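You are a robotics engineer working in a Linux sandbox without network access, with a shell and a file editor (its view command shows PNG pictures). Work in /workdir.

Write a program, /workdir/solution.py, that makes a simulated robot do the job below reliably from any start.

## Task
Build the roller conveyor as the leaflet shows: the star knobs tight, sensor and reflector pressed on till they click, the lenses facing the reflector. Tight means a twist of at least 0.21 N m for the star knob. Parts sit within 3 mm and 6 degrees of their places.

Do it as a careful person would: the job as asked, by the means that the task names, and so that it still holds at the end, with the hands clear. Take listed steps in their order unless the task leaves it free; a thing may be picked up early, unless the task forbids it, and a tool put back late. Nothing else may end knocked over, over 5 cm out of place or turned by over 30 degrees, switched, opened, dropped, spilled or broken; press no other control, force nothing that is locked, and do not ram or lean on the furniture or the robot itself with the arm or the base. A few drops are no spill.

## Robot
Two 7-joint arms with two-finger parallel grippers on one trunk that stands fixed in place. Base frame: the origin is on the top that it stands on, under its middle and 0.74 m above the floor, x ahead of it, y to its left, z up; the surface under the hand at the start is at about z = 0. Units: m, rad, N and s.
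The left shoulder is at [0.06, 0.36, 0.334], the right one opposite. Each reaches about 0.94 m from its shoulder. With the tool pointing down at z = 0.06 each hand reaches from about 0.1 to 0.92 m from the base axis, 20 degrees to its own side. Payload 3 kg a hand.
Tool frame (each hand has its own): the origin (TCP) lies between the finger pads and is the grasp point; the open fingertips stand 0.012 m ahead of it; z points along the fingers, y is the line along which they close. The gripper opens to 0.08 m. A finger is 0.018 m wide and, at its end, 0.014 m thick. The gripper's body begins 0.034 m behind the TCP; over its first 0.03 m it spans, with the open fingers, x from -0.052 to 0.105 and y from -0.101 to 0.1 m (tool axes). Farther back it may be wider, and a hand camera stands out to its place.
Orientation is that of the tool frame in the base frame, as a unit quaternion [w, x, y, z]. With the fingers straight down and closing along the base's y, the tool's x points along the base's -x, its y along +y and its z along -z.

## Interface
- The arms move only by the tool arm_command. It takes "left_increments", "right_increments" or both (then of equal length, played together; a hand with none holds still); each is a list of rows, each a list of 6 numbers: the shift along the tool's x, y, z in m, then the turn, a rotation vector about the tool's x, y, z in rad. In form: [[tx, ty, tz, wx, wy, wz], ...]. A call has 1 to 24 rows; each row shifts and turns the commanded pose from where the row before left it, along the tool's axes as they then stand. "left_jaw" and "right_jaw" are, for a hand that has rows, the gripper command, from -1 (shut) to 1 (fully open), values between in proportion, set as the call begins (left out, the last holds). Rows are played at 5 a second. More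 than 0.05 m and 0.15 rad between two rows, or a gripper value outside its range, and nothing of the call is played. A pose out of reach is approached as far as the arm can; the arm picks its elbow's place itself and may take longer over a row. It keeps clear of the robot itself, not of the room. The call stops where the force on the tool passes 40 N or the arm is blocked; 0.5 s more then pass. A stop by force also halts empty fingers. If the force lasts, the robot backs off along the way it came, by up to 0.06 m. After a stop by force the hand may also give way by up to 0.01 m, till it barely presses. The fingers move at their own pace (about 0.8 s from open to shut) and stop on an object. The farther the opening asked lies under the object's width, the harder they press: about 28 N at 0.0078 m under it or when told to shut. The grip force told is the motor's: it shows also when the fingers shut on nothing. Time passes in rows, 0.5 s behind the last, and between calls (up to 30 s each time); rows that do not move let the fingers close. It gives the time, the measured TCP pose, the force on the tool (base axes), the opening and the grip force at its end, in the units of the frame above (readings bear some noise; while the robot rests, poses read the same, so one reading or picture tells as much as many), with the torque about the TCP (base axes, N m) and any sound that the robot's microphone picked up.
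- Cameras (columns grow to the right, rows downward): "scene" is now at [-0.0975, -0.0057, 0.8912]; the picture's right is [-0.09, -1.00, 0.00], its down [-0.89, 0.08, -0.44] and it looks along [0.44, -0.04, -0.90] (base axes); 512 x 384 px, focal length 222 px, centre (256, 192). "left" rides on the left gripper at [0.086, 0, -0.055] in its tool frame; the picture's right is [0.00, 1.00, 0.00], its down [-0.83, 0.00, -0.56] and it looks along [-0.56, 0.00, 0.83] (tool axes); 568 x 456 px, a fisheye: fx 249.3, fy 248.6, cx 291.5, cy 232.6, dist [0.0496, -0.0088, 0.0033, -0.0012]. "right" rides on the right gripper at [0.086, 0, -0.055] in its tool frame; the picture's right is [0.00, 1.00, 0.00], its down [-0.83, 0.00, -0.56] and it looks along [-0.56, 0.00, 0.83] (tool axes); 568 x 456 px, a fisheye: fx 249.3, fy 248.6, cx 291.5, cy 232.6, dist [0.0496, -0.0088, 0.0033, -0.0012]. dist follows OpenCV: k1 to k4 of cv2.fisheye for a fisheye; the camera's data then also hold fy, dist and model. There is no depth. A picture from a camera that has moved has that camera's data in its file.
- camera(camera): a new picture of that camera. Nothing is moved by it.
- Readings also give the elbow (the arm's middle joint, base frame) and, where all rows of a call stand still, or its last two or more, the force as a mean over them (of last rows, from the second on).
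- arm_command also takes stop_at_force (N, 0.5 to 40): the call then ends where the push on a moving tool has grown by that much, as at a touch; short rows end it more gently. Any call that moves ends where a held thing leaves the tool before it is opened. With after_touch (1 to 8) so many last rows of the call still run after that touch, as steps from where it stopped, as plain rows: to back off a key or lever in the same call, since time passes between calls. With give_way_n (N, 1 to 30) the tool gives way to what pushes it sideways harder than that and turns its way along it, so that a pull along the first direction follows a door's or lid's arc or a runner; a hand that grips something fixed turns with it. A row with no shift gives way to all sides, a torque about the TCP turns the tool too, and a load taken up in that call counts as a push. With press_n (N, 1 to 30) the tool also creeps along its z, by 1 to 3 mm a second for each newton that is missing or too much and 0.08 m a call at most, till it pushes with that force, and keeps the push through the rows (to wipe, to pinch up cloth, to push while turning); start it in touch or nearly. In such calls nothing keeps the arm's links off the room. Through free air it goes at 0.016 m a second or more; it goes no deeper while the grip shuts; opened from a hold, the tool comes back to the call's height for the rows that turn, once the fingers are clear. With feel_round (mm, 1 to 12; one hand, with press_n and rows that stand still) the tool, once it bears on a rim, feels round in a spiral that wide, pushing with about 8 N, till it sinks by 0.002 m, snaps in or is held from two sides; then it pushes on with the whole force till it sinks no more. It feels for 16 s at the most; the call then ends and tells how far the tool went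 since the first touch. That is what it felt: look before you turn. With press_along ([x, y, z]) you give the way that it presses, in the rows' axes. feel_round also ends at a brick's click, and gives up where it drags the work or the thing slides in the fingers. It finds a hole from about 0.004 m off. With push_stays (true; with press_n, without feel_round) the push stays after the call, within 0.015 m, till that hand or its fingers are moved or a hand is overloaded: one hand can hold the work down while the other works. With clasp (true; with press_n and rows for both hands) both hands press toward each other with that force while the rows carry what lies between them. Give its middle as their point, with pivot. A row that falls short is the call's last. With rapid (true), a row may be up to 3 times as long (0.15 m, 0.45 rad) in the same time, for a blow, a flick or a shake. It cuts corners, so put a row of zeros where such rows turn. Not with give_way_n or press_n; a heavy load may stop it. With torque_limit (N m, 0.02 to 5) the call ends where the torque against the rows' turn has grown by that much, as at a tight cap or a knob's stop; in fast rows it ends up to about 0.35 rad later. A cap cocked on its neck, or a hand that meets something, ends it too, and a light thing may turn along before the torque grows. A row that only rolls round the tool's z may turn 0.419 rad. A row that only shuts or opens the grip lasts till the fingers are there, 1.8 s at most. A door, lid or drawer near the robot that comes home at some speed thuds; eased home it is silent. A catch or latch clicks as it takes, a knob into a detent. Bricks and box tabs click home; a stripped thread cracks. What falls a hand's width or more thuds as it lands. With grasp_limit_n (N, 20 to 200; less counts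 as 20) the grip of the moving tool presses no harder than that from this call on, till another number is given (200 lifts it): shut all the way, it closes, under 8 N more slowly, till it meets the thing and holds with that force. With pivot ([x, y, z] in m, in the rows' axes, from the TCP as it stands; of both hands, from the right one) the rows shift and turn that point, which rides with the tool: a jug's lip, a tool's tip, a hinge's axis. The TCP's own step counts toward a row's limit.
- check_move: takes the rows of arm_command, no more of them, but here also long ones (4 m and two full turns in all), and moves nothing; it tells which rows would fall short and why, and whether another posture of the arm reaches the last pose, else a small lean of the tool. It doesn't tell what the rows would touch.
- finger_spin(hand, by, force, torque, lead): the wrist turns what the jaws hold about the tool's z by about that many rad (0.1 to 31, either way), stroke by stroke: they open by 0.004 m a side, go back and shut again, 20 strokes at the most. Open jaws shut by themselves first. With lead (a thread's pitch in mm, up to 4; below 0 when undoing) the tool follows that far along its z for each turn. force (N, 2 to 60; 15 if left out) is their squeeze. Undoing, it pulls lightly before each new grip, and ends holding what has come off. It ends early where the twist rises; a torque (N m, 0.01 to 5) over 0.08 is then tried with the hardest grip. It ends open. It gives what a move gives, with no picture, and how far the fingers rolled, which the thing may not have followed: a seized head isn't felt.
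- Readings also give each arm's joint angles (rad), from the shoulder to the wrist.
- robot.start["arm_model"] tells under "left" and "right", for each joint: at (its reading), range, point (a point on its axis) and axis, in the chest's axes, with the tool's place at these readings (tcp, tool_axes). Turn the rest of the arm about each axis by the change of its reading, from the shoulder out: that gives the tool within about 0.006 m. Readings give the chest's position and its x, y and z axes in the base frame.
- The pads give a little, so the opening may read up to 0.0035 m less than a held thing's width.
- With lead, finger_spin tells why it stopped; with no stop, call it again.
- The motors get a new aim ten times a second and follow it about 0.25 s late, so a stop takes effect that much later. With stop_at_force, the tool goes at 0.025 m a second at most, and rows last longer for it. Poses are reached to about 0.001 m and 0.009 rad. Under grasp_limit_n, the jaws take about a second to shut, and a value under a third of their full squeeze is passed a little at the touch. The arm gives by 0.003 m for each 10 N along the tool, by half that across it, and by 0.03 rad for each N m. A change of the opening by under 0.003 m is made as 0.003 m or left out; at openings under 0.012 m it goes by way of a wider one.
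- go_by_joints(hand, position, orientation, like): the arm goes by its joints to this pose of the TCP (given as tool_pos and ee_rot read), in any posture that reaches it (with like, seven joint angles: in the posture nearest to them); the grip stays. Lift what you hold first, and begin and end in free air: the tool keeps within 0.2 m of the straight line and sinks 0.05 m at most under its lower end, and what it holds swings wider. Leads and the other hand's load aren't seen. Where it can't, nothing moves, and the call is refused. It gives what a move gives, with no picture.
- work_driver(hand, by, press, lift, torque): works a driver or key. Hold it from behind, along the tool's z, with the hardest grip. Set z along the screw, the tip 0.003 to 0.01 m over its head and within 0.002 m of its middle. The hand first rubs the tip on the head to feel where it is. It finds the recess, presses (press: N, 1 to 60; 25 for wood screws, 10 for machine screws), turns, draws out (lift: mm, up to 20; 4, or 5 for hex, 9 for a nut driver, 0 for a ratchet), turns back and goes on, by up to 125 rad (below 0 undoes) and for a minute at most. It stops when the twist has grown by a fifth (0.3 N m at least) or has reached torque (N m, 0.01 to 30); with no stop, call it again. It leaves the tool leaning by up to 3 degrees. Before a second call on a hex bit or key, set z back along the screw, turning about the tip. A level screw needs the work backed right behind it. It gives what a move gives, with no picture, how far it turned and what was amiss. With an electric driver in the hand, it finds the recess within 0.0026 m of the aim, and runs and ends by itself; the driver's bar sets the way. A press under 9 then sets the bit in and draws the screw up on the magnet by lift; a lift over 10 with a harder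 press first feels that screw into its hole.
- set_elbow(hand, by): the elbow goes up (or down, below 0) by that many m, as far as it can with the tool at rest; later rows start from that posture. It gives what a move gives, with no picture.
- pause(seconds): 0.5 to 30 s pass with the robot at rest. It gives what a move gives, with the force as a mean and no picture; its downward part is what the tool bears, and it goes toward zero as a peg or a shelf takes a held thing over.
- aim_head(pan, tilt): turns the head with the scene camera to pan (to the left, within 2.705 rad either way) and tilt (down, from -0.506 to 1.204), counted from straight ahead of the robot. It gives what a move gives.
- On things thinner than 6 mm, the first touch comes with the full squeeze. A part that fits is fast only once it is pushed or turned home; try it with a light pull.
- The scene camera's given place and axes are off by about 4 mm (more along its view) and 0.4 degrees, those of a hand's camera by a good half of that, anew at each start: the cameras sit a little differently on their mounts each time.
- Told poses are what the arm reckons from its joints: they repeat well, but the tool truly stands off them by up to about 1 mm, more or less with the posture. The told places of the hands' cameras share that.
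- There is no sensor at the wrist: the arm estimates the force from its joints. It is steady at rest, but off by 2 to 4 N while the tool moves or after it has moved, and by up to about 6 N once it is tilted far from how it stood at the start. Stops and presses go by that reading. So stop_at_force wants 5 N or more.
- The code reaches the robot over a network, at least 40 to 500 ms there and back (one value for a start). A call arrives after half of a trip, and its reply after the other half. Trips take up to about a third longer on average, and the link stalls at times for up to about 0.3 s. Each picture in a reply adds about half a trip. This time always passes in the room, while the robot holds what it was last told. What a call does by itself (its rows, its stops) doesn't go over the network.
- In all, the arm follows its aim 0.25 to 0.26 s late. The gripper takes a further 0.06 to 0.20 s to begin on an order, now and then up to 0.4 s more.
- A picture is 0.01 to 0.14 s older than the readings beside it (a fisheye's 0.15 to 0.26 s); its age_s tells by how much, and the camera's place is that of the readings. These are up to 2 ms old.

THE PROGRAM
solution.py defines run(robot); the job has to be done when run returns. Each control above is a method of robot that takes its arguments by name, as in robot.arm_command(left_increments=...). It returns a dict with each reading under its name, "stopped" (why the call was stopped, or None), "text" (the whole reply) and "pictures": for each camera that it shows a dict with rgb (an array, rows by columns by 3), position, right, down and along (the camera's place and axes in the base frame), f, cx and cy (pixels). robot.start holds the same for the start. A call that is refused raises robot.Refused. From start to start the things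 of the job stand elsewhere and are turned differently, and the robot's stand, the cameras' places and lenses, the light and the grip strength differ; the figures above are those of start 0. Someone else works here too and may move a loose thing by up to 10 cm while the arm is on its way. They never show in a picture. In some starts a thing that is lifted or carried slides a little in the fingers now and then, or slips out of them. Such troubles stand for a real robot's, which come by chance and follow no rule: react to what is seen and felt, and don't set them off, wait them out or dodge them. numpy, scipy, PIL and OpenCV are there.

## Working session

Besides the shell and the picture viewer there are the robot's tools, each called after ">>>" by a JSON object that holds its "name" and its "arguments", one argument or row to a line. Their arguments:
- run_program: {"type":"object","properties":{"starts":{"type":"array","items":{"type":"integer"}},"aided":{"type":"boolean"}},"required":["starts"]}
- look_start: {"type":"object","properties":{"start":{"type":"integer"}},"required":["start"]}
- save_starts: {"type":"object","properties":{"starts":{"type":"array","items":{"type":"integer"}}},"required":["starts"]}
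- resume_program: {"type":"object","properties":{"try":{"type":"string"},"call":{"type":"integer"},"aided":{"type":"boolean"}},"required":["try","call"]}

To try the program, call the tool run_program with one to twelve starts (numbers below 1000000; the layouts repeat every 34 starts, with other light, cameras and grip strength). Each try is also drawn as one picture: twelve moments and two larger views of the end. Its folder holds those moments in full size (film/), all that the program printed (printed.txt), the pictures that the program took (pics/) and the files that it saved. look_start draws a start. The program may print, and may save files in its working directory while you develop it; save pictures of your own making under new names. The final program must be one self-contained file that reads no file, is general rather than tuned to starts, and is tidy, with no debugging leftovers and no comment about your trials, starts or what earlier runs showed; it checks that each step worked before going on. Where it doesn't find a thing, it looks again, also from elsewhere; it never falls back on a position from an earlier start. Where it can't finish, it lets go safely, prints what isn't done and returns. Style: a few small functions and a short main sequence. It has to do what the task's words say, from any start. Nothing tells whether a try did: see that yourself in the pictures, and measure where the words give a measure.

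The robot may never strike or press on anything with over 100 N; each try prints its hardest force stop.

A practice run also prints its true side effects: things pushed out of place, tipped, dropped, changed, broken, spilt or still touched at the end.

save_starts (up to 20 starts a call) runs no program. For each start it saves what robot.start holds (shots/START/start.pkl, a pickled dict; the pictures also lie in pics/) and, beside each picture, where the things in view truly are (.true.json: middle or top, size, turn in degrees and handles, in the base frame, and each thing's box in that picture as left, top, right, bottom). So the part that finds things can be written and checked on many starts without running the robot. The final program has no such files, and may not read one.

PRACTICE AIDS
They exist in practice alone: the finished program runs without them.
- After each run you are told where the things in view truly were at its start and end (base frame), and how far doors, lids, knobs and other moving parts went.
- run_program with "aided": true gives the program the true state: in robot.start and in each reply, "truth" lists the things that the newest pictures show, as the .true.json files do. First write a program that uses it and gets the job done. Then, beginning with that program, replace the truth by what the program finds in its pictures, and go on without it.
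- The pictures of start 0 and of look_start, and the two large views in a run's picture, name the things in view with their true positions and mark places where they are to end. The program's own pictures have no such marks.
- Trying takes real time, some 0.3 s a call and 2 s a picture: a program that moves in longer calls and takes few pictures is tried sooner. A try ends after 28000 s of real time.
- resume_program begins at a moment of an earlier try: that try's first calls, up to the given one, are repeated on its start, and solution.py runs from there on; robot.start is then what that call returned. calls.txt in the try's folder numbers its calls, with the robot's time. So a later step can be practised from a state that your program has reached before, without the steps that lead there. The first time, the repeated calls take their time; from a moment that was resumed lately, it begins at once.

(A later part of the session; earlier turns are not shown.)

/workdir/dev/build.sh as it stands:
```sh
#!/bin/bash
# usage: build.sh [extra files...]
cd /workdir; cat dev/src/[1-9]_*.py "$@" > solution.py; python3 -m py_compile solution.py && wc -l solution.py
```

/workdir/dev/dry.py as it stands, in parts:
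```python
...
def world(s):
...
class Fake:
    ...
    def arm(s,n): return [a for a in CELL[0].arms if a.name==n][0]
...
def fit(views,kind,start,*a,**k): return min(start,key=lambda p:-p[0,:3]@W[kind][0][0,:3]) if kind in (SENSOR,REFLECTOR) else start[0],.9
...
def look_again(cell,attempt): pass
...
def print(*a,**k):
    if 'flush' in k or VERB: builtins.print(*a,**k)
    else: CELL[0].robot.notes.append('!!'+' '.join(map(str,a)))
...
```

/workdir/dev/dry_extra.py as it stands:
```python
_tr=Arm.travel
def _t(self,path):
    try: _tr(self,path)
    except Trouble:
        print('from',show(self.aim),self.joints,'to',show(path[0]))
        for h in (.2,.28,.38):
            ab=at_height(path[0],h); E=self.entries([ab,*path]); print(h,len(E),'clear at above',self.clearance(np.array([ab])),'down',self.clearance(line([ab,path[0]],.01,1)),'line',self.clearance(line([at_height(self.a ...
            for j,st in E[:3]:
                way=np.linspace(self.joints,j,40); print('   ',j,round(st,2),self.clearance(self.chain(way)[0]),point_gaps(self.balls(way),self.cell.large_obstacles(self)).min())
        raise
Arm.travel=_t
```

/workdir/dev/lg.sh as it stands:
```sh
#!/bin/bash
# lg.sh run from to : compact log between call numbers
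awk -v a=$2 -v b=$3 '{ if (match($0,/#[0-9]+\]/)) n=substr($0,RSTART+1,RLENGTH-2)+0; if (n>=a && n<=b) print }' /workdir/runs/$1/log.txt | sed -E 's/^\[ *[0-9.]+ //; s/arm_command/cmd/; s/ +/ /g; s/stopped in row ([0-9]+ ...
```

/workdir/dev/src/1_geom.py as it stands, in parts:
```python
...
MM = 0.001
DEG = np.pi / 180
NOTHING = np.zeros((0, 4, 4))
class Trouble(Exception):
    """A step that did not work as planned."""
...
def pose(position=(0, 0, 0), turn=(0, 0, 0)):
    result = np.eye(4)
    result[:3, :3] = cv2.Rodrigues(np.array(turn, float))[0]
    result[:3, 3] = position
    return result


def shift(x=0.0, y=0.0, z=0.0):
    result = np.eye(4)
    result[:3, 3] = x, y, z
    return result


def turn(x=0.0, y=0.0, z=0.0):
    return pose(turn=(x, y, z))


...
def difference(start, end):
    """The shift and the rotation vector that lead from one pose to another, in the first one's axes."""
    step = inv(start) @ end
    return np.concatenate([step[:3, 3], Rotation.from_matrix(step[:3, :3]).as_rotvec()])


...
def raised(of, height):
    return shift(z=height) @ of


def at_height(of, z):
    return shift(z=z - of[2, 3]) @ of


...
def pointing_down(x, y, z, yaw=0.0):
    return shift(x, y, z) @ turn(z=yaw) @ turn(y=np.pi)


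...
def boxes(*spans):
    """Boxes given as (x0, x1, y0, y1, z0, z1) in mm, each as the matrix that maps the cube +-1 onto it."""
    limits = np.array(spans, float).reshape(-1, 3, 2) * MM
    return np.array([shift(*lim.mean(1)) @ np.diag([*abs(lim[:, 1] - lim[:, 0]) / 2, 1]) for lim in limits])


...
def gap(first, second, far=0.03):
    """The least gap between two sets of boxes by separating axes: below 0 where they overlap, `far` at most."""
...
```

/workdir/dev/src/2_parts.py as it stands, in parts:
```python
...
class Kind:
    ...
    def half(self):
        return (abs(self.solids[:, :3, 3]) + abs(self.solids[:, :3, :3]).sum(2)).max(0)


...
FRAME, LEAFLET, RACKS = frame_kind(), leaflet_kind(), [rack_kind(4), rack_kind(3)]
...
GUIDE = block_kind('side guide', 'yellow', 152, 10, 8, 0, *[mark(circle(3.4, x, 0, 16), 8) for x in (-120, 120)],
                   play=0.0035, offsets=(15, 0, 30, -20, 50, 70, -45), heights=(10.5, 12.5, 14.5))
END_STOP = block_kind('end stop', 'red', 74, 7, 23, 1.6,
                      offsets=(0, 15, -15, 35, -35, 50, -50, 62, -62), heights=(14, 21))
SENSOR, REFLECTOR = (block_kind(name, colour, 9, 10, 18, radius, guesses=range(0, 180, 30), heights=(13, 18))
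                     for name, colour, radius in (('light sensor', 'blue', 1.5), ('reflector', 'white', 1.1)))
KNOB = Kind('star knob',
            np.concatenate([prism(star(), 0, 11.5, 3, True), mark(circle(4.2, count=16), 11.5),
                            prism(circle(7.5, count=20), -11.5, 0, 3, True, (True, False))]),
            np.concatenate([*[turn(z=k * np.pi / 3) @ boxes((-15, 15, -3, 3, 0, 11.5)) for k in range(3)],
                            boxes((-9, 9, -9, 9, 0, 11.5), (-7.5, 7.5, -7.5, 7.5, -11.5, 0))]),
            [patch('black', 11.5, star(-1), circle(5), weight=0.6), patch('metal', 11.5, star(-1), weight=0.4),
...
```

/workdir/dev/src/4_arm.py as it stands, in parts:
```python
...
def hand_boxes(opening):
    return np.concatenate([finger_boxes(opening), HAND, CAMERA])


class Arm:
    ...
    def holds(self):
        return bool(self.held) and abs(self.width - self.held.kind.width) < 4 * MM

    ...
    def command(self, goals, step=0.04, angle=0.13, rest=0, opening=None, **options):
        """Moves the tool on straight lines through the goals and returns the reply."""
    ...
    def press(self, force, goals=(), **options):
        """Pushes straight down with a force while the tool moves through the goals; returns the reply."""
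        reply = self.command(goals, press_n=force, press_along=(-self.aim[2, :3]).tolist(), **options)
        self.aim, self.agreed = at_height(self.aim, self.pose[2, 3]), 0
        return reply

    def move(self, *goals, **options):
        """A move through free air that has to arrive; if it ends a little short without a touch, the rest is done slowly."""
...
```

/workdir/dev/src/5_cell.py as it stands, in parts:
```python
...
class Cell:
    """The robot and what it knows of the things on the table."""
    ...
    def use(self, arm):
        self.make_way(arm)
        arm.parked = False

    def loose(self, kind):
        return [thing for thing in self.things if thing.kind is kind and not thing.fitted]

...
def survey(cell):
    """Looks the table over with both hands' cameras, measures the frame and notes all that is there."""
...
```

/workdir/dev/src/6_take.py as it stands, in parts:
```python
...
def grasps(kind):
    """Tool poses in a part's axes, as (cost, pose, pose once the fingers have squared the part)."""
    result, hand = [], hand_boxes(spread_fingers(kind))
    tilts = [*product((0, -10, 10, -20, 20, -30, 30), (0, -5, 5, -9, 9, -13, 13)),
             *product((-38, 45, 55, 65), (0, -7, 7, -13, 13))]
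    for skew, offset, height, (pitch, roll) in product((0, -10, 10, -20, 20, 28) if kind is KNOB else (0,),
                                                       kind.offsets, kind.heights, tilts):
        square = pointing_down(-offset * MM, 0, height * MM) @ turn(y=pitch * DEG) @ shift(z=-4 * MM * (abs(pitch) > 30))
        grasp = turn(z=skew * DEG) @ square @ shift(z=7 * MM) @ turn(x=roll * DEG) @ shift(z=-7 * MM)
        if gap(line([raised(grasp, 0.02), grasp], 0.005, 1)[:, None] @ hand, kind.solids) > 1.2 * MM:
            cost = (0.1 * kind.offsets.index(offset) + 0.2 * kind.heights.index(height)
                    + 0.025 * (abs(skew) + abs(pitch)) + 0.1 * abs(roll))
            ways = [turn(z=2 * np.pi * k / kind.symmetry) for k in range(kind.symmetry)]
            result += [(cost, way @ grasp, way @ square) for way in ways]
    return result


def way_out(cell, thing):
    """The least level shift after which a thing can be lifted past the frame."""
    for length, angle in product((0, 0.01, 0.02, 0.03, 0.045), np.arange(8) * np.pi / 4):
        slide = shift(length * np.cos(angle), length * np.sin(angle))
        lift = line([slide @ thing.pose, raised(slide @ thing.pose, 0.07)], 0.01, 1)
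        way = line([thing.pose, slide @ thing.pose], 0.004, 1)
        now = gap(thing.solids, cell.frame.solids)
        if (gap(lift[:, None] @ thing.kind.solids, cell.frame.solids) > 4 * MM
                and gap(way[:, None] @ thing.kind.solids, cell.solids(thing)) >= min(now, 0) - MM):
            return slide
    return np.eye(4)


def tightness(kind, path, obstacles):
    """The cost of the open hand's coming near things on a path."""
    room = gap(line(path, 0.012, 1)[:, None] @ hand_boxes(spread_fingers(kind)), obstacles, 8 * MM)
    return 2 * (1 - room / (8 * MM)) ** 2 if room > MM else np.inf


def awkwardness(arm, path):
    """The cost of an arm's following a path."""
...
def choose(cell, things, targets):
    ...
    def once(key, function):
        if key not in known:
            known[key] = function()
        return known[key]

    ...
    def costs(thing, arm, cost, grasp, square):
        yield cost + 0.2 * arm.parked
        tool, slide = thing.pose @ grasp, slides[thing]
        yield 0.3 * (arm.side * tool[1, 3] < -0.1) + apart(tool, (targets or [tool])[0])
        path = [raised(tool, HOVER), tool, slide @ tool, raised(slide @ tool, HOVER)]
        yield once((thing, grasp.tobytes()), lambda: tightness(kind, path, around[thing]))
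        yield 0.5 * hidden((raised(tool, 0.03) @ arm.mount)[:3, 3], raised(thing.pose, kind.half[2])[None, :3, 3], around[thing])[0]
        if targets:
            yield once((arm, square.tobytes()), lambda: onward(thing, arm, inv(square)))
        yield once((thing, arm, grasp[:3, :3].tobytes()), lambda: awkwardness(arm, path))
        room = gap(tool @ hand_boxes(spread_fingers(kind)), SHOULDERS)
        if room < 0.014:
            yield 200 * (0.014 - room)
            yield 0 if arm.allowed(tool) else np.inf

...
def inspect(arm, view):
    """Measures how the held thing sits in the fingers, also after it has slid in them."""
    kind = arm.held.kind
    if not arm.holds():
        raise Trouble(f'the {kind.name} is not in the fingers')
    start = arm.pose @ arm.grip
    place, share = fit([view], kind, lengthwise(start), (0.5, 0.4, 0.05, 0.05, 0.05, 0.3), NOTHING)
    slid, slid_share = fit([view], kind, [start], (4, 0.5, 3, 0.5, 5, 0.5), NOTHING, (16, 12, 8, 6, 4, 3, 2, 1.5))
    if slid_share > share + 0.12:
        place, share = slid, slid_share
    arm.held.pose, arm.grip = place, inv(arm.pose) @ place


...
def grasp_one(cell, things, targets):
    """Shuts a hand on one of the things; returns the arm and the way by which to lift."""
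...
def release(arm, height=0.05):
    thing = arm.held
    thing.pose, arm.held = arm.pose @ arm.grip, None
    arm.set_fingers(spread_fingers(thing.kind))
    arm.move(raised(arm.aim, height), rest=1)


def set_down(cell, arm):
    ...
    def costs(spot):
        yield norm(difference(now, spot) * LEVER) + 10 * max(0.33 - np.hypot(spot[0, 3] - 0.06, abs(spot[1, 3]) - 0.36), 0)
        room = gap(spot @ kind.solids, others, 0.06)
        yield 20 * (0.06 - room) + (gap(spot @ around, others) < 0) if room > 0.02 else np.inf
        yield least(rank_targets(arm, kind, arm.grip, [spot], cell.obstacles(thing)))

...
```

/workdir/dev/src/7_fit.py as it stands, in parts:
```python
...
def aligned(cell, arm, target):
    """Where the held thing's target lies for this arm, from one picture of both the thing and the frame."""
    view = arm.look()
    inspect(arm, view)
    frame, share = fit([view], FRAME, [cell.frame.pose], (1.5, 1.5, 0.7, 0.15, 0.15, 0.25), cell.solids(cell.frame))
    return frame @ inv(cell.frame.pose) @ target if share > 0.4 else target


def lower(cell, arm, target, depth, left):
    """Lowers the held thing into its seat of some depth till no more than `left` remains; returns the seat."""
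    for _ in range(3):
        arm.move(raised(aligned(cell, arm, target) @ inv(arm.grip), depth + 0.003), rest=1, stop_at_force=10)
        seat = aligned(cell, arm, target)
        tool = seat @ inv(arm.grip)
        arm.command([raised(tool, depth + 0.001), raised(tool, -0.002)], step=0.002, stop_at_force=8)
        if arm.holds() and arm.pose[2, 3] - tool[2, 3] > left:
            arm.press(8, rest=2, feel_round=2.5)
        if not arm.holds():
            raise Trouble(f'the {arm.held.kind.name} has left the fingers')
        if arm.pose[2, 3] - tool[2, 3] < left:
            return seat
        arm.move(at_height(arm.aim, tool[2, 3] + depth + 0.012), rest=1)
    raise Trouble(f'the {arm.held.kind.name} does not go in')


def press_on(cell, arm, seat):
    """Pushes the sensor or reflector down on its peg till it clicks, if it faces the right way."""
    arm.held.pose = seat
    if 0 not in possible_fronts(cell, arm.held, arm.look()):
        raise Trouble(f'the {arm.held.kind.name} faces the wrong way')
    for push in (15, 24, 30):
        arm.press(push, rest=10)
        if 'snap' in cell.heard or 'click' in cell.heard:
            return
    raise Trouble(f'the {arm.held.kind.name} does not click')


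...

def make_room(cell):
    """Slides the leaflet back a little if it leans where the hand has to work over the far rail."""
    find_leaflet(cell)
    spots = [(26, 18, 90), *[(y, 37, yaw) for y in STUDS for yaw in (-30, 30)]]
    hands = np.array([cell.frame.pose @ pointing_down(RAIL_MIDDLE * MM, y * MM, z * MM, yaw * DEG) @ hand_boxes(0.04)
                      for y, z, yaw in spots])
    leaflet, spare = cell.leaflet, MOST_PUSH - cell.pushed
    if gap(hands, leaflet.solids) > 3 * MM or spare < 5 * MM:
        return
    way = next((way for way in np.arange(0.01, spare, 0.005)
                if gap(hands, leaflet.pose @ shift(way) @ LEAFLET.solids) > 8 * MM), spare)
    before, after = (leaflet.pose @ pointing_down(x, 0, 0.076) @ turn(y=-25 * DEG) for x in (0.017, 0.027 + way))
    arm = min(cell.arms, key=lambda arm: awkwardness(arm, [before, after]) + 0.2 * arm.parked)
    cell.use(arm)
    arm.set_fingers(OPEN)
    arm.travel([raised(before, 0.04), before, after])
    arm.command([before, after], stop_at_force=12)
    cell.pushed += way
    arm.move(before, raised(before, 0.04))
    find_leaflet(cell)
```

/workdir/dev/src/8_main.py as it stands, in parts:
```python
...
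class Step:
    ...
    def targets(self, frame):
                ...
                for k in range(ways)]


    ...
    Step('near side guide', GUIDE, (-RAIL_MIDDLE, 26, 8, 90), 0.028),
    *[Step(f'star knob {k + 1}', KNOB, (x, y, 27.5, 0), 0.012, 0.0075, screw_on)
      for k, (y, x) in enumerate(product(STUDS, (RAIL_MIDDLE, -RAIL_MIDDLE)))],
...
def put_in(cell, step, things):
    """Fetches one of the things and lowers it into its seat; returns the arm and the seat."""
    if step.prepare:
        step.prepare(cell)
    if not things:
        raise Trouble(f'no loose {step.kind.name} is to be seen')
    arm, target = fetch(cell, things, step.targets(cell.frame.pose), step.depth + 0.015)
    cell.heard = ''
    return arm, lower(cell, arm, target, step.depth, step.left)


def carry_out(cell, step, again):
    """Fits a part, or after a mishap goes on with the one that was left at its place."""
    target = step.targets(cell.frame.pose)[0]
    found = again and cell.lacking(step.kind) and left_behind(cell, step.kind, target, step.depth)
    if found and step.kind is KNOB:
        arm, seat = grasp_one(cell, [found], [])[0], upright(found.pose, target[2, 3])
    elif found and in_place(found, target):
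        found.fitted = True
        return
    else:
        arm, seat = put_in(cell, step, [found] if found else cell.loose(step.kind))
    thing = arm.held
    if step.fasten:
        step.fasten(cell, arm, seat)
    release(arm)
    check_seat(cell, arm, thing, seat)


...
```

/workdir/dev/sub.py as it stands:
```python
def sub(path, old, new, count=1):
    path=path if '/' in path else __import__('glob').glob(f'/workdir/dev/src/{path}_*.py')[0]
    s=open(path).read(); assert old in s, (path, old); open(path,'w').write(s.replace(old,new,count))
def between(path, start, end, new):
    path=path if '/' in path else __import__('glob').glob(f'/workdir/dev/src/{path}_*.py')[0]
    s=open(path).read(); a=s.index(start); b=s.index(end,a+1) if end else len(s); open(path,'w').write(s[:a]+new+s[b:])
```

```bash
cd /workdir && dev/lg.sh 026_start34 346 362 190; sed -n 40,90p dev/dry.py; grep -h "feel_round" runs/02[1-6]_*/log.txt | grep -v "hand):" | cut -c1-330
```

```text
#346] look left 74
#346] fit star knob [74] [-0.11 -0.03 -0. ][-0. -0. 0.07] 0.32 ERR [ 1.1 1.1 -0.4] yaw 0.1 tilt 4.9/1
#346] fit star knob [74] [ 0.1 -0.13 0.28][-0.58 -2.25 0.15] 0.38 ERR [ 1.3 1. -0.2] yaw 0.1 tilt 2.8/1
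#348] cmd left 5  [334.7 114.7 200.4] F [-1.2 2.2 -1.6] T 0.04 w 0.0276 
#349] go_by_joints left 0  [345. 62.3 199.8] F [ 0.5 2.6 -0.6] T 0.08 w 0.0276 {like: array([ 1.57, -0.26, -0.8 , 2.66, -0.29, 0.68, 1.02]), off: 0.03}
#351] cmd left 3  [330.9 89.2 128.3] F [-0.8 0.7 -1.3] T 0.16 w 0.0276 
#352] look left 75
#352] fit star knob [75] [ 0.28 -0.21 0. ][-0. -0. 0.03] 0.37 ERR [-0.4 1.2 -0.7] yaw 0.2 tilt 0.1/4
#352] fit star knob [75] [ 0.36 -0.4 -0.05][-0.45 -3.17 0.23] 0.40 ERR [-0.4 1. -0.7] yaw 0.4 tilt 3.3/4
#352] fit frame [75] [1.01 0.69 0.18][0.25 0.3 0.18] 0.67 
#353] cmd left 2 {saf: 10} [331.2 90.2 118.2] F [-1. 1.3 -0.4] T 0.04 w 0.0276 
#354] look left 76
#354] fit star knob [76] [-0.1 -0.12 0. ][-0. -0. 0.01] 0.37 ERR [-0.5 1.2 -0.8] yaw 0.2 tilt 0.6/4
#354] fit star knob [76] [ 0.07 -0.34 0.01][-0.3 -1.85 0.02] 0.40 ERR [-0.4 1. -0.8] yaw 0.2 tilt 1.3/4
#354] fit frame [76] [1.01 0.41 0.31][0.24 0.24 0.22] 0.66 
#355] cmd left 10 {saf: 8} [331.4 89.2 109.7] F [-0.7 1.2 0.2] T -0.04 w 0.0276 STOP8 touch 
#356] cmd left 1 {left_jaw: 0.0} [331.4 89.3 109.7] F [-0.5 1.6 -0.3] T -0.04 w 0.0396 
#357] cmd left 5  [331. 89.4 105.9] F [-0.8 0.5 -0.1] T 0.07 w 0.0396 
#358] cmd left 1 {left_jaw: -1.0} [331. 89.5 105.8] F [-1. 0.6 -0.4] T 0.08 w 0.0278 
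#359] cmd left 12 {press_n: 6, torque_limit: 0.38} [330.9 89.1 105.7] F [-2.4 4.2 6.3] T 0.08 w 0.0278 
#360] cmd left 1 {left_jaw: 0.0} [331.2 89. 105.8] F [-0.4 2.6 -0.5] T 0.04 w 0.0398 
#361] cmd left 13  [331.3 89.4 102. ] F [-0.8 0.8 -1.4] T 0.14 w 0.0398 
#362] cmd left 1 {left_jaw: -1.0} [331.2 89.5 102. ] F [-1. 1.2 -1.2] T 0.15 w 0.0 
#362] PRINT star knob 2: the star knob has left its stud
            P=P@pose(r[:3],r[3:]); ps.append(P)
        s.aims[n]=P; ps=line(ps,.02,.1); tr=a.track(a.joints[None],ps)[0]; s.t+=.2*len(k[n+'_increments'])+.8
        if (tr<a.low).any() or (tr>a.high).any(): s.notes.append(f'LIMIT {n} {show(P)}')
        room=a.room(a.balls(tr)).min()
        if room<-.005: s.notes.append(f'LINK {room:.3f} {show(P)}')
        if 'torque_limit' in k:
            s.spins=getattr(s,'spins',0)+1
            if s.spins%5 in (3,4,0): s.aims.pop(n); st=s.put(a,a.joints); st['stopped']='torque now the measured one'; return st
        st=s.put(a,tr[-1])
        if n+'_jaw' in k:
            w=(k[n+'_jaw']+1)*.04
            if w<.001:
                t=min((t for t in a.cell.things if t.kind in STOCK),key=lambda t:apart(t.pose,P)); w=(a.held or t).kind.width-.001
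            st[n+'_width']=w
        return st
    def check_move(s,**k):
        n='left' if 'left_increments' in k else 'right'; a=s.arm(n); tr=a.track(a.joints[None],s.rows(a,k[n+'_increments']))[0]; s.t+=.3
        if gap(s.rows(a,k[n+'_increments'])[-1]@hand_boxes(a.opening),SHOULDERS)<.005: return dict(text='no')
        return dict(text='another posture' if (tr<a.low).any() or (tr>a.high).any() else 'every row is in reach')
    def go_by_joints(s,hand,position,orientation,like):
        a=s.arm(hand); s.t+=3; s.aims.pop(hand,None); return s.put(a,np.array(like))
    def finger_spin(s,hand,**k):
        a=s.arm(hand); s.t+=10; return s.put(a,a.joints)
    def pause(s,**k): return s.st
CELL=[]; _init=Cell.__init__
def _i(self,robot): _init(self,robot); CELL[:]=[self]
Cell.__init__=_i
class V0:
    def __init__(s,a): s.camera=a.pose@a.mount; s.a=a
    def sharpness(s,p,b): return np.ones(len(p))
    def colour(s,name,pts):
        k=min((SENSOR,REFLECTOR),key=lambda k:min([norm(t.pose[:3,3]-pts[0].mean(0)) for t in s.a.cell.things if t.kind is k]))
        t=[t for t in s.a.cell.things if t.kind is k][0]
        return np.array(float((abs if k is REFLECTOR else float)(apply(inv(t.pose),pts[0]).mean(0)[0])>.008))
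Arm.look=lambda self:V0(self)
def fit(views,kind,start,*a,**k): return min(start,key=lambda p:-p[0,:3]@W[kind][0][0,:3]) if kind in (SENSOR,REFLECTOR) else start[0],.9
def confirm(*a): pass
def sweep(views,kind,*a,**k): return [(W[kind][0],1)]
def calibrate(arm,views,frame): return W[FRAME][0]
Cell.find=lambda self,kind,views,count,*a,**k:[W[kind][0]@shift(self.pushed)] if kind is LEAFLET else W[kind][:count]
def look_again(cell,attempt): pass
import builtins
def print(*a,**k):
    if 'flush' in k or VERB: builtins.print(*a,**k)
    else: CELL[0].robot.notes.append('!!'+' '.join(map(str,a)))
_choose=choose
def choose(cell,things,targets):
    t0=time.time(); r=_choose(cell,things,targets)
    if r is None: cell.robot.notes.append(f'nochoice {things[0].kind.name} {time.time()-t0:.0f}s'); return r
    thing,arm,g,sq,sl=r[:5]; T=thing.pose@g
    ang=Rotation.from_matrix((turn(z=-heading(T@turn(y=np.pi)))@T@turn(y=np.pi))[:3,:3]).as_rotvec()/DEG
[ 175.0 #88] arm_command right 2 {'press_n': 8, 'press_along': [-0.004280060602426794, 0.001569291908083418, 0.9999896091480883], 'feel_round': 2.5} [331.6  91.  105.9] F [-0.1  1.3  6.4] T 0.14 w 0.0192  {'the right tool went since the first touch': [0.0013, 0.0018, -0.0012]}
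[1502.4 #766] arm_command left 2 {'press_n': 8, 'press_along': [0.0017198855243392814, 0.0005172110724376696, 0.9999983872419447], 'feel_round': 2.5} [ 408.4 -135.3   74.1] F [-3.1  5.   7.1] T -0.65 w 0.0136  {'the left tool went since the first touch': [0.0, 0.0001, -0.0001], 'stops so far': '5, the hardest at 40 N'}
[ 904.1 #488] arm_command left 2 {'press_n': 8, 'feel_round': 2.5} [483.  -51.2 111. ] F [ 4.8 -5.4 -0.2] T 0.1 w 0.0304  {'the left tool went since the first touch': [0.0002, -0.0002, -0.0013]}
```

```bash
cd /workdir && cp -r dev/src dev/src_bak6 && PYTHONPATH=dev python3 - <<'E'
from sub import *
# grasps: a knob is not squared in roll
sub('6','''        square = pointing_down(-offset * MM, 0, height * MM) @ turn(y=pitch * DEG) @ shift(z=-4 * MM * (abs(pitch) > 30))
        grasp = turn(z=skew * DEG) @ square @ shift(z=7 * MM) @ turn(x=roll * DEG) @ shift(z=-7 * MM)
''','''        square = pointing_down(-offset * MM, 0, height * MM) @ turn(y=pitch * DEG) @ shift(z=-4 * MM * (abs(pitch) > 30))
        rolled = square @ shift(z=7 * MM) @ turn(x=roll * DEG) @ shift(z=-7 * MM)
        grasp, square = turn(z=skew * DEG) @ rolled, rolled if kind is KNOB else square
''')
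sub('6','product((0, 0.01, 0.02, 0.03, 0.045), np.arange(8) * np.pi / 4):\n        slide = shift(length * np.cos(angle), length * np.sin(angle))',
 'product((0, 0.01, 0.02, 0.03, 0.045), np.array([0, 90, 180, 270, 45, 135, 225, 315]) * DEG):\n        slide = shift(length * np.cos(angle), length * np.sin(angle))')
sub('6','''def tightness(''','''def pinched(cell, thing):
    """A knob is a little higher than the gap under the rails, and jams if it stands partly under one."""
    return thing.kind is KNOB and thing.pose[2, 3] < 0.02 and gap(raised(thing.solids, 0.01), cell.frame.solids) < -2 * MM


def firm(grasp, square):
    """Tells whether the pads lie flat on what they grasp."""
    return abs(grasp[2, 1]) < 0.01 and norm(difference(grasp, square)[3:]) < 11 * DEG


def tightness(''')
sub('6','''        tool, slide = thing.pose @ grasp, slides[thing]
        yield 0.3''','''        yield 3 * (once(thing, lambda: pinched(cell, thing)) and not firm(grasp, square))
        tool, slide = thing.pose @ grasp, slides[thing]
        yield 0.3''')
sub('6','''    slid, slid_share = fit([view], kind, [start], (4, 0.5, 3, 0.5, 5, 0.5), NOTHING, (16, 12, 8, 6, 4, 3, 2, 1.5))
''','''    sag = 5 if kind.half[0] > 0.05 else 0.5
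    slid, slid_share = fit([view], kind, [start], (4, 0.5, 3, 0.5, sag, 0.5), NOTHING, (16, 12, 8, 6, 4, 3, 2, 1.5))
''')
between('7','def lower(','def press_on(','''def lower(cell, arm, target, depth, left):
    """Lowers the held thing into its seat of some depth till no more than `left` remains; returns the seat.

    A knob's thread takes so little of the stud that only feeling round tells whether it is on.
    """
    kind = arm.held.kind
    for _ in range(3):
        arm.move(raised(aligned(cell, arm, target) @ inv(arm.grip), depth + 0.003), rest=1, stop_at_force=10)
        seat = aligned(cell, arm, target)
        tool, unsure = seat @ inv(arm.grip), kind is KNOB
        arm.command([raised(tool, depth + 0.001), raised(tool, -0.002)], step=0.002, stop_at_force=8)
        if arm.holds() and (unsure or arm.pose[2, 3] - tool[2, 3] > left):
            unsure &= 'sank' not in (arm.press(8, rest=2, feel_round=2.5)['stopped'] or '')
        if not arm.holds():
            raise Trouble(f'the {kind.name} has left the fingers')
        if not unsure and arm.pose[2, 3] - tool[2, 3] < left:
            return seat
        arm.move(at_height(arm.aim, tool[2, 3] + depth + 0.012), rest=1)
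    raise Trouble(f'the {kind.name} does not go in')


''')
sub('7','def make_room(','''def work_loose(cell, knob):
    """Walks a pinched knob out from under the rail by twisting it to and fro."""
    arm, (end, _) = grasp_one(cell, [knob], [])
    start, way = arm.aim, (end - arm.aim)[:3, 3]

    def twisted(angle, length):
        return shift(*way * length / norm(way)) @ knob.pose @ turn(z=angle) @ inv(knob.pose) @ start

    angle = max((0.35, -0.35), key=lambda angle: gap(twisted(angle, 0) @ hand_boxes(KNOB.width), cell.frame.solids))
    for length in np.arange(2 * MM, norm(way) + 3 * MM, 2 * MM):
        arm.command([twisted(angle, length - MM), twisted(0, length)], rest=2)
    release(arm)


def free_knobs(cell):
    stuck = [knob for knob in cell.loose(KNOB) if pinched(cell, knob)]
    if stuck:
        work_loose(cell, stuck[0])
        look_again(cell, 0)


def make_room(''')
sub('8',"0.012, 0.0075, screw_on)","0.012, 0.009, screw_on, free_knobs)")
sub('8','''    if step.prepare:
        step.prepare(cell)
    if not things:''','''    if not things:''')
sub('8','''    target = step.targets(cell.frame.pose)[0]
    found =''','''    if step.prepare:
        step.prepare(cell)
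    target = step.targets(cell.frame.pose)[0]
    found =''')
sub('dev/dry.py',"        if n+'_jaw' in k:","        if 'feel_round' in k: st['stopped']='sank'; return st\n        if n+'_jaw' in k:")
E
grep -n "def raised" -A2 dev/src/1_geom.py; sed -n 90,120p dev/dry.py
cat > /tmp/p.py <<'E'
import sys; sys.argv=['x','-']
exec(open('/workdir/dev/dry.py').read().split('class Fake')[0])
for s in range(34):
    try: W=world(s)
    except Exception as e: print(s,'err',e); continue
    F=W[FRAME][0]
    o=[]
    for k in (KNOB,SENSOR,REFLECTOR,END_STOP,GUIDE):
        for p in W[k]:
            g=gap(raised(p@k.solids,.01),F@FRAME.solids); 
            if g<.006: o.append(f'{k.name} {(inv(F)@p)[:2,3]*1000} {g*1000:.1f}')
    if o: print(s,o)
E
python3 /tmp/p.py
```

```text
87:def raised(of, height):
88-    return shift(z=height) @ of
89-
    thing,arm,g,sq,sl=r[:5]; T=thing.pose@g
    ang=Rotation.from_matrix((turn(z=-heading(T@turn(y=np.pi)))@T@turn(y=np.pi))[:3,:3]).as_rotvec()/DEG
    room=gap(line([raised(T,.06),T],.01,1)[:,None]@hand_boxes(spread_fingers(thing.kind)),cell.obstacles(thing))*1000
    odd=abs(ang).max()>35 or room<2 or time.time()-t0>20
    txt=f"{thing.kind.name.split()[-1]}{np.round(thing.pose[:2,3]*1000).astype(int)} {arm.name[0]} yaw{heading(T@turn(y=np.pi))/DEG:.0f} tilt{np.round(ang[:2]).astype(int)} off{np.round(g[[0,2],3]*1000)} slide{np.round(sl[:2,3]*1000).astype(int)} room{room:.1f} {time.time()-t0:.0f}s"
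    log(txt)
    if odd: cell.robot.notes.append(txt)
    return r
_sd=set_down
def set_down(cell,arm,*a):
    t=arm.held; _sd(cell,arm,*a); cell.robot.notes.append(f'setdown{np.round(t.pose[:2,3]*1000).astype(int)}')
def check_seat(cell,arm,thing,target): thing.pose=target; thing.fitted=True
_rr=roll_range
def roll_range(arm,tool):
    r=_rr(arm,tool)
    if r[1]-r[0]<3: arm.cell.robot.notes.append(f'range{np.round(np.array(r)/DEG)}')
    return r
if VERB and os.path.exists('/workdir/dev/dry_extra.py'): exec(open('/workdir/dev/dry_extra.py').read())
for s in map(int,sys.argv[2:]):
    SEED=s; W=world(s); R=Fake(s); t0=time.time()
    try: run(R); res='ok'
    except BaseException as e:
        res='FAIL '+repr(e)
        if VERB or not isinstance(e,(Trouble,SystemExit)): traceback.print_exc()
    print(s,res,f'sim{R.t:.0f}s real{time.time()-t0:.0f}s calls{R.calls} push{CELL[0].pushed*1000:.0f}',' | '.join(dict.fromkeys(n[:75] for n in R.notes))[:420],flush=True)
0 ['star knob [ -77. -203.] -8.0']
2 ['star knob [-86. 214.] 2.2']
6 ['star knob [-100.  208.] -3.2']
7 ['star knob [ -97. -208.] 3.9']
8 ['star knob [-100. -196.] -1.3']
9 ['side guide [-121.   27.] -0.0']
10 ['side guide [-124.   28.] -0.0']
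12 ['star knob [-102. -210.] 4.6']
17 ['side guide [-123.  -16.] 1.0']
20 ['star knob [-100. -208.] 2.1']
23 ['star knob [-71. 216.] 4.8']
24 ['side guide [-127.   26.] 5.4']
29 ['side guide [-123.   26.] -0.0']
30 ['star knob [-60. 216.] 5.1']
```

```bash
cd /workdir && PYTHONPATH=dev python3 - <<'E'
from sub import *
between('6','def pinched(','def firm(','''def pinched(cell, thing):
    """A knob is a little higher than the gap under the rails, and jams if it stands partly under one."""
    under = cell.frame.pose @ boxes(*[(side * 65, side * 87, -196.5, 196.5, -60, -30) for side in (-1, 1)])
    return thing.kind is KNOB and gap(thing.solids, under) < -3 * MM


''')
between('7','def work_loose(','def free_knobs(','''def work_loose(cell, knob):
    """Walks a pinched knob out from under the rail by twisting it to and fro."""
    arm = grasp_one(cell, [knob], [])[0]
    start, way = arm.aim, 1.2 * way_out(cell, knob)[:3, 3]

    def twisted(angle, share):
        return shift(*share * way) @ knob.pose @ turn(z=angle) @ inv(knob.pose) @ start

    angle = max((0.35, -0.35), key=lambda angle: gap(twisted(angle, 0) @ hand_boxes(KNOB.width), cell.frame.solids))
    count = round(norm(way) / (2 * MM))
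    for k in range(count):
        arm.command([twisted(angle, (k + 0.5) / count), twisted(0, (k + 1) / count)], rest=2)
    release(arm)


''')
E
dev/build.sh dev/debug.py; (OMP_NUM_THREADS=1 python3 dev/dry.py - 0 8 & OMP_NUM_THREADS=1 python3 dev/dry.py - 6 30; wait)
```

```text
1712 solution.py
0 ok sim728s real84s calls364 push0 reflector[176 260] r yaw-10 tilt[ 0 45] off[ 3. 21.] slide[0 0] room21.4 1s | stop[ 207 -309] r yaw102 tilt[ 0 65] off[54. 16.] slide[0 0] room6.7 4s | setdown[ 350 -450]
8 ok sim658s real49s calls318 push0 
6 ok sim730s real567s calls408 push0 knob[307 351] r yaw144 tilt[0 0] off[ 0. 17.] slide[ 0 10] room1.3 38s | knob[266 427] l yaw63 tilt[ 0 45] off[-3. 17.] slide[0 0] room7.7 28s | setdown[290 480] | knob[290 480] l yaw33 tilt[ 0 30] off[ 0. 10.] slide[0 0] room6.6 24s | !!star knob 4: no grip on the star knob suits its place | knob[290 480] l yaw33 tilt[ 0 30] off[ 0. 10.] slide[0 0] room6.6 23s | !!Stopped: gave up on the star knob 4. Not done: star 
Still running in the background as job /tmp/bash_jobs.1000/f14e747c7588 (pid 7375).
```

```bash
cd /workdir && cat /tmp/bash_jobs.1000/f14e747c7588/stdout | tail -1 | cut -c1-400; cat > /tmp/p.py <<'E'
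import sys; sys.argv=['x','-']
exec(open('/workdir/dev/dry.py').read().split('for s in map(int')[0])
s=6; W=world(s); R=Fake(s); cell=Cell(R); survey(cell)
for t in cell.things: print(t.kind.name, t.pose[:2,3]*1000, end='; ')
print()
cell.things=[t for t in cell.things if t.kind in (FRAME,LEAFLET)]
arm=cell.arms[0]; cell.use(arm)
for y in (.3,.36,.42,.48,.54):
    print(y,[round(min(awkwardness(arm,[pointing_down(x,y,z,yaw) for z in (.08,.02)]) for yaw in (0,1,-1,2)),1) for x in np.arange(.2,.45,.03)])
E
OMP_NUM_THREADS=1 python3 /tmp/p.py
```

```text
6 ok sim730s real567s calls408 push0 knob[307 351] r yaw144 tilt[0 0] off[ 0. 17.] slide[ 0 10] room1.3 38s | knob[266 427] l yaw63 tilt[ 0 45] off[-3. 17.] slide[0 0] room7.7 28s | setdown[290 480] | knob[290 480] l yaw33 tilt[ 0 30] off[ 0. 10.] slide[0 0] room6.6 24s | !!star knob 4: no grip on the star knob suits its place | knob[290 480] l yaw33 tilt[ 0 30] off[ 0. 10.] slide[0 0] room6.6 23s
```

```bash
cd /workdir && sed -i 's/print(/builtins.print(/' /tmp/p.py; OMP_NUM_THREADS=1 python3 /tmp/p.py | sed 's/np.float64//g'; cat /tmp/bash_jobs.1000/f14e747c7588/stdout | tail -1 | cut -c1-400
```

```text
frame [407. 143.]; leaflet [575.6 187.8]; rack [438.  435.8]; rack [ 443. -159.]; drive roller [415. 436.]; steel roller [369. 436.]; steel roller [461. 436.]; steel roller [507. 435.]; steel roller [ 401. -141.]; steel roller [ 443. -159.]; steel roller [ 485. -177.]; side guide [200. 229.]; side guide [261. 156.]; star knob [266. 427.]; star knob [260. -48.]; star knob [307. 351.]; star knob [ 251. -130.]; light sensor [ 181. -135.]; reflector [231. 512.]; end stop [147.  -8.]; 
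0.3 [inf, inf, inf, inf, inf, (1.4), (1.1), (0.9), (0.7)]
0.36 [inf, inf, inf, inf, inf, (0.8), (0.7), (0.5), (0.4)]
0.42 [inf, inf, inf, inf, inf, (0.4), (0.2), (0.1), 0]
0.48 [inf, inf, inf, inf, (0.3), (0.4), (0.1), 0, 0]
0.54 [inf, inf, (0.5), (0.4), (0.4), (0.1), 0, 0, 0]
6 ok sim730s real567s calls408 push0 knob[307 351] r yaw144 tilt[0 0] off[ 0. 17.] slide[ 0 10] room1.3 38s | knob[266 427] l yaw63 tilt[ 0 45] off[-3. 17.] slide[0 0] room7.7 28s | setdown[290 480] | knob[290 480] l yaw33 tilt[ 0 30] off[ 0. 10.] slide[0 0] room6.6 24s | !!star knob 4: no grip on the star knob suits its place | knob[290 480] l yaw33 tilt[ 0 30] off[ 0. 10.] slide[0 0] room6.6 23s
```

```bash
cd /workdir && kill -- -$(cat /tmp/bash_jobs.1000/f14e747c7588/pid); PYTHONPATH=dev python3 - <<'E'
from sub import *
sub('6','+ 10 * max(0.33 -','+ 40 * max(0.33 -')
E
dev/build.sh dev/debug.py; (OMP_NUM_THREADS=1 timeout 500 python3 dev/dry.py - 6 & OMP_NUM_THREADS=1 timeout 500 python3 dev/dry.py - 30; wait)
```

```text
1712 solution.py
30 ok sim715s real129s calls357 push0 knob[ 309 -293] l yaw-61 tilt[0 0] off[ 0. 10.] slide[0 0] room9.5 21s | knob[347 259] l yaw-107 tilt[  0 -30] off[ 0. 14.] slide[0 0] room6.9 33s | setdown[590 510] | knob[157 292] r yaw142 tilt[  0 -38] off[ 1. 17.] slide[0 0] room5.8 21s | setdown[ 380 -450] | reflector[223 340] l yaw-16 tilt[ 0 45] off[ 3. 21.] slide[0 0] room24.0 2s
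6 ok sim666s real139s calls333 push0 knob[307 351] r yaw144 tilt[0 0] off[ 0. 17.] slide[ 0 10] room1.3 37s | knob[266 427] l yaw63 tilt[ 0 45] off[-3. 17.] slide[0 0] room7.7 28s | setdown[620 480] | reflector[231 512] l yaw30 tilt[ 0 45] off[ 3. 21.] slide[0 0] room24.0 1s
```

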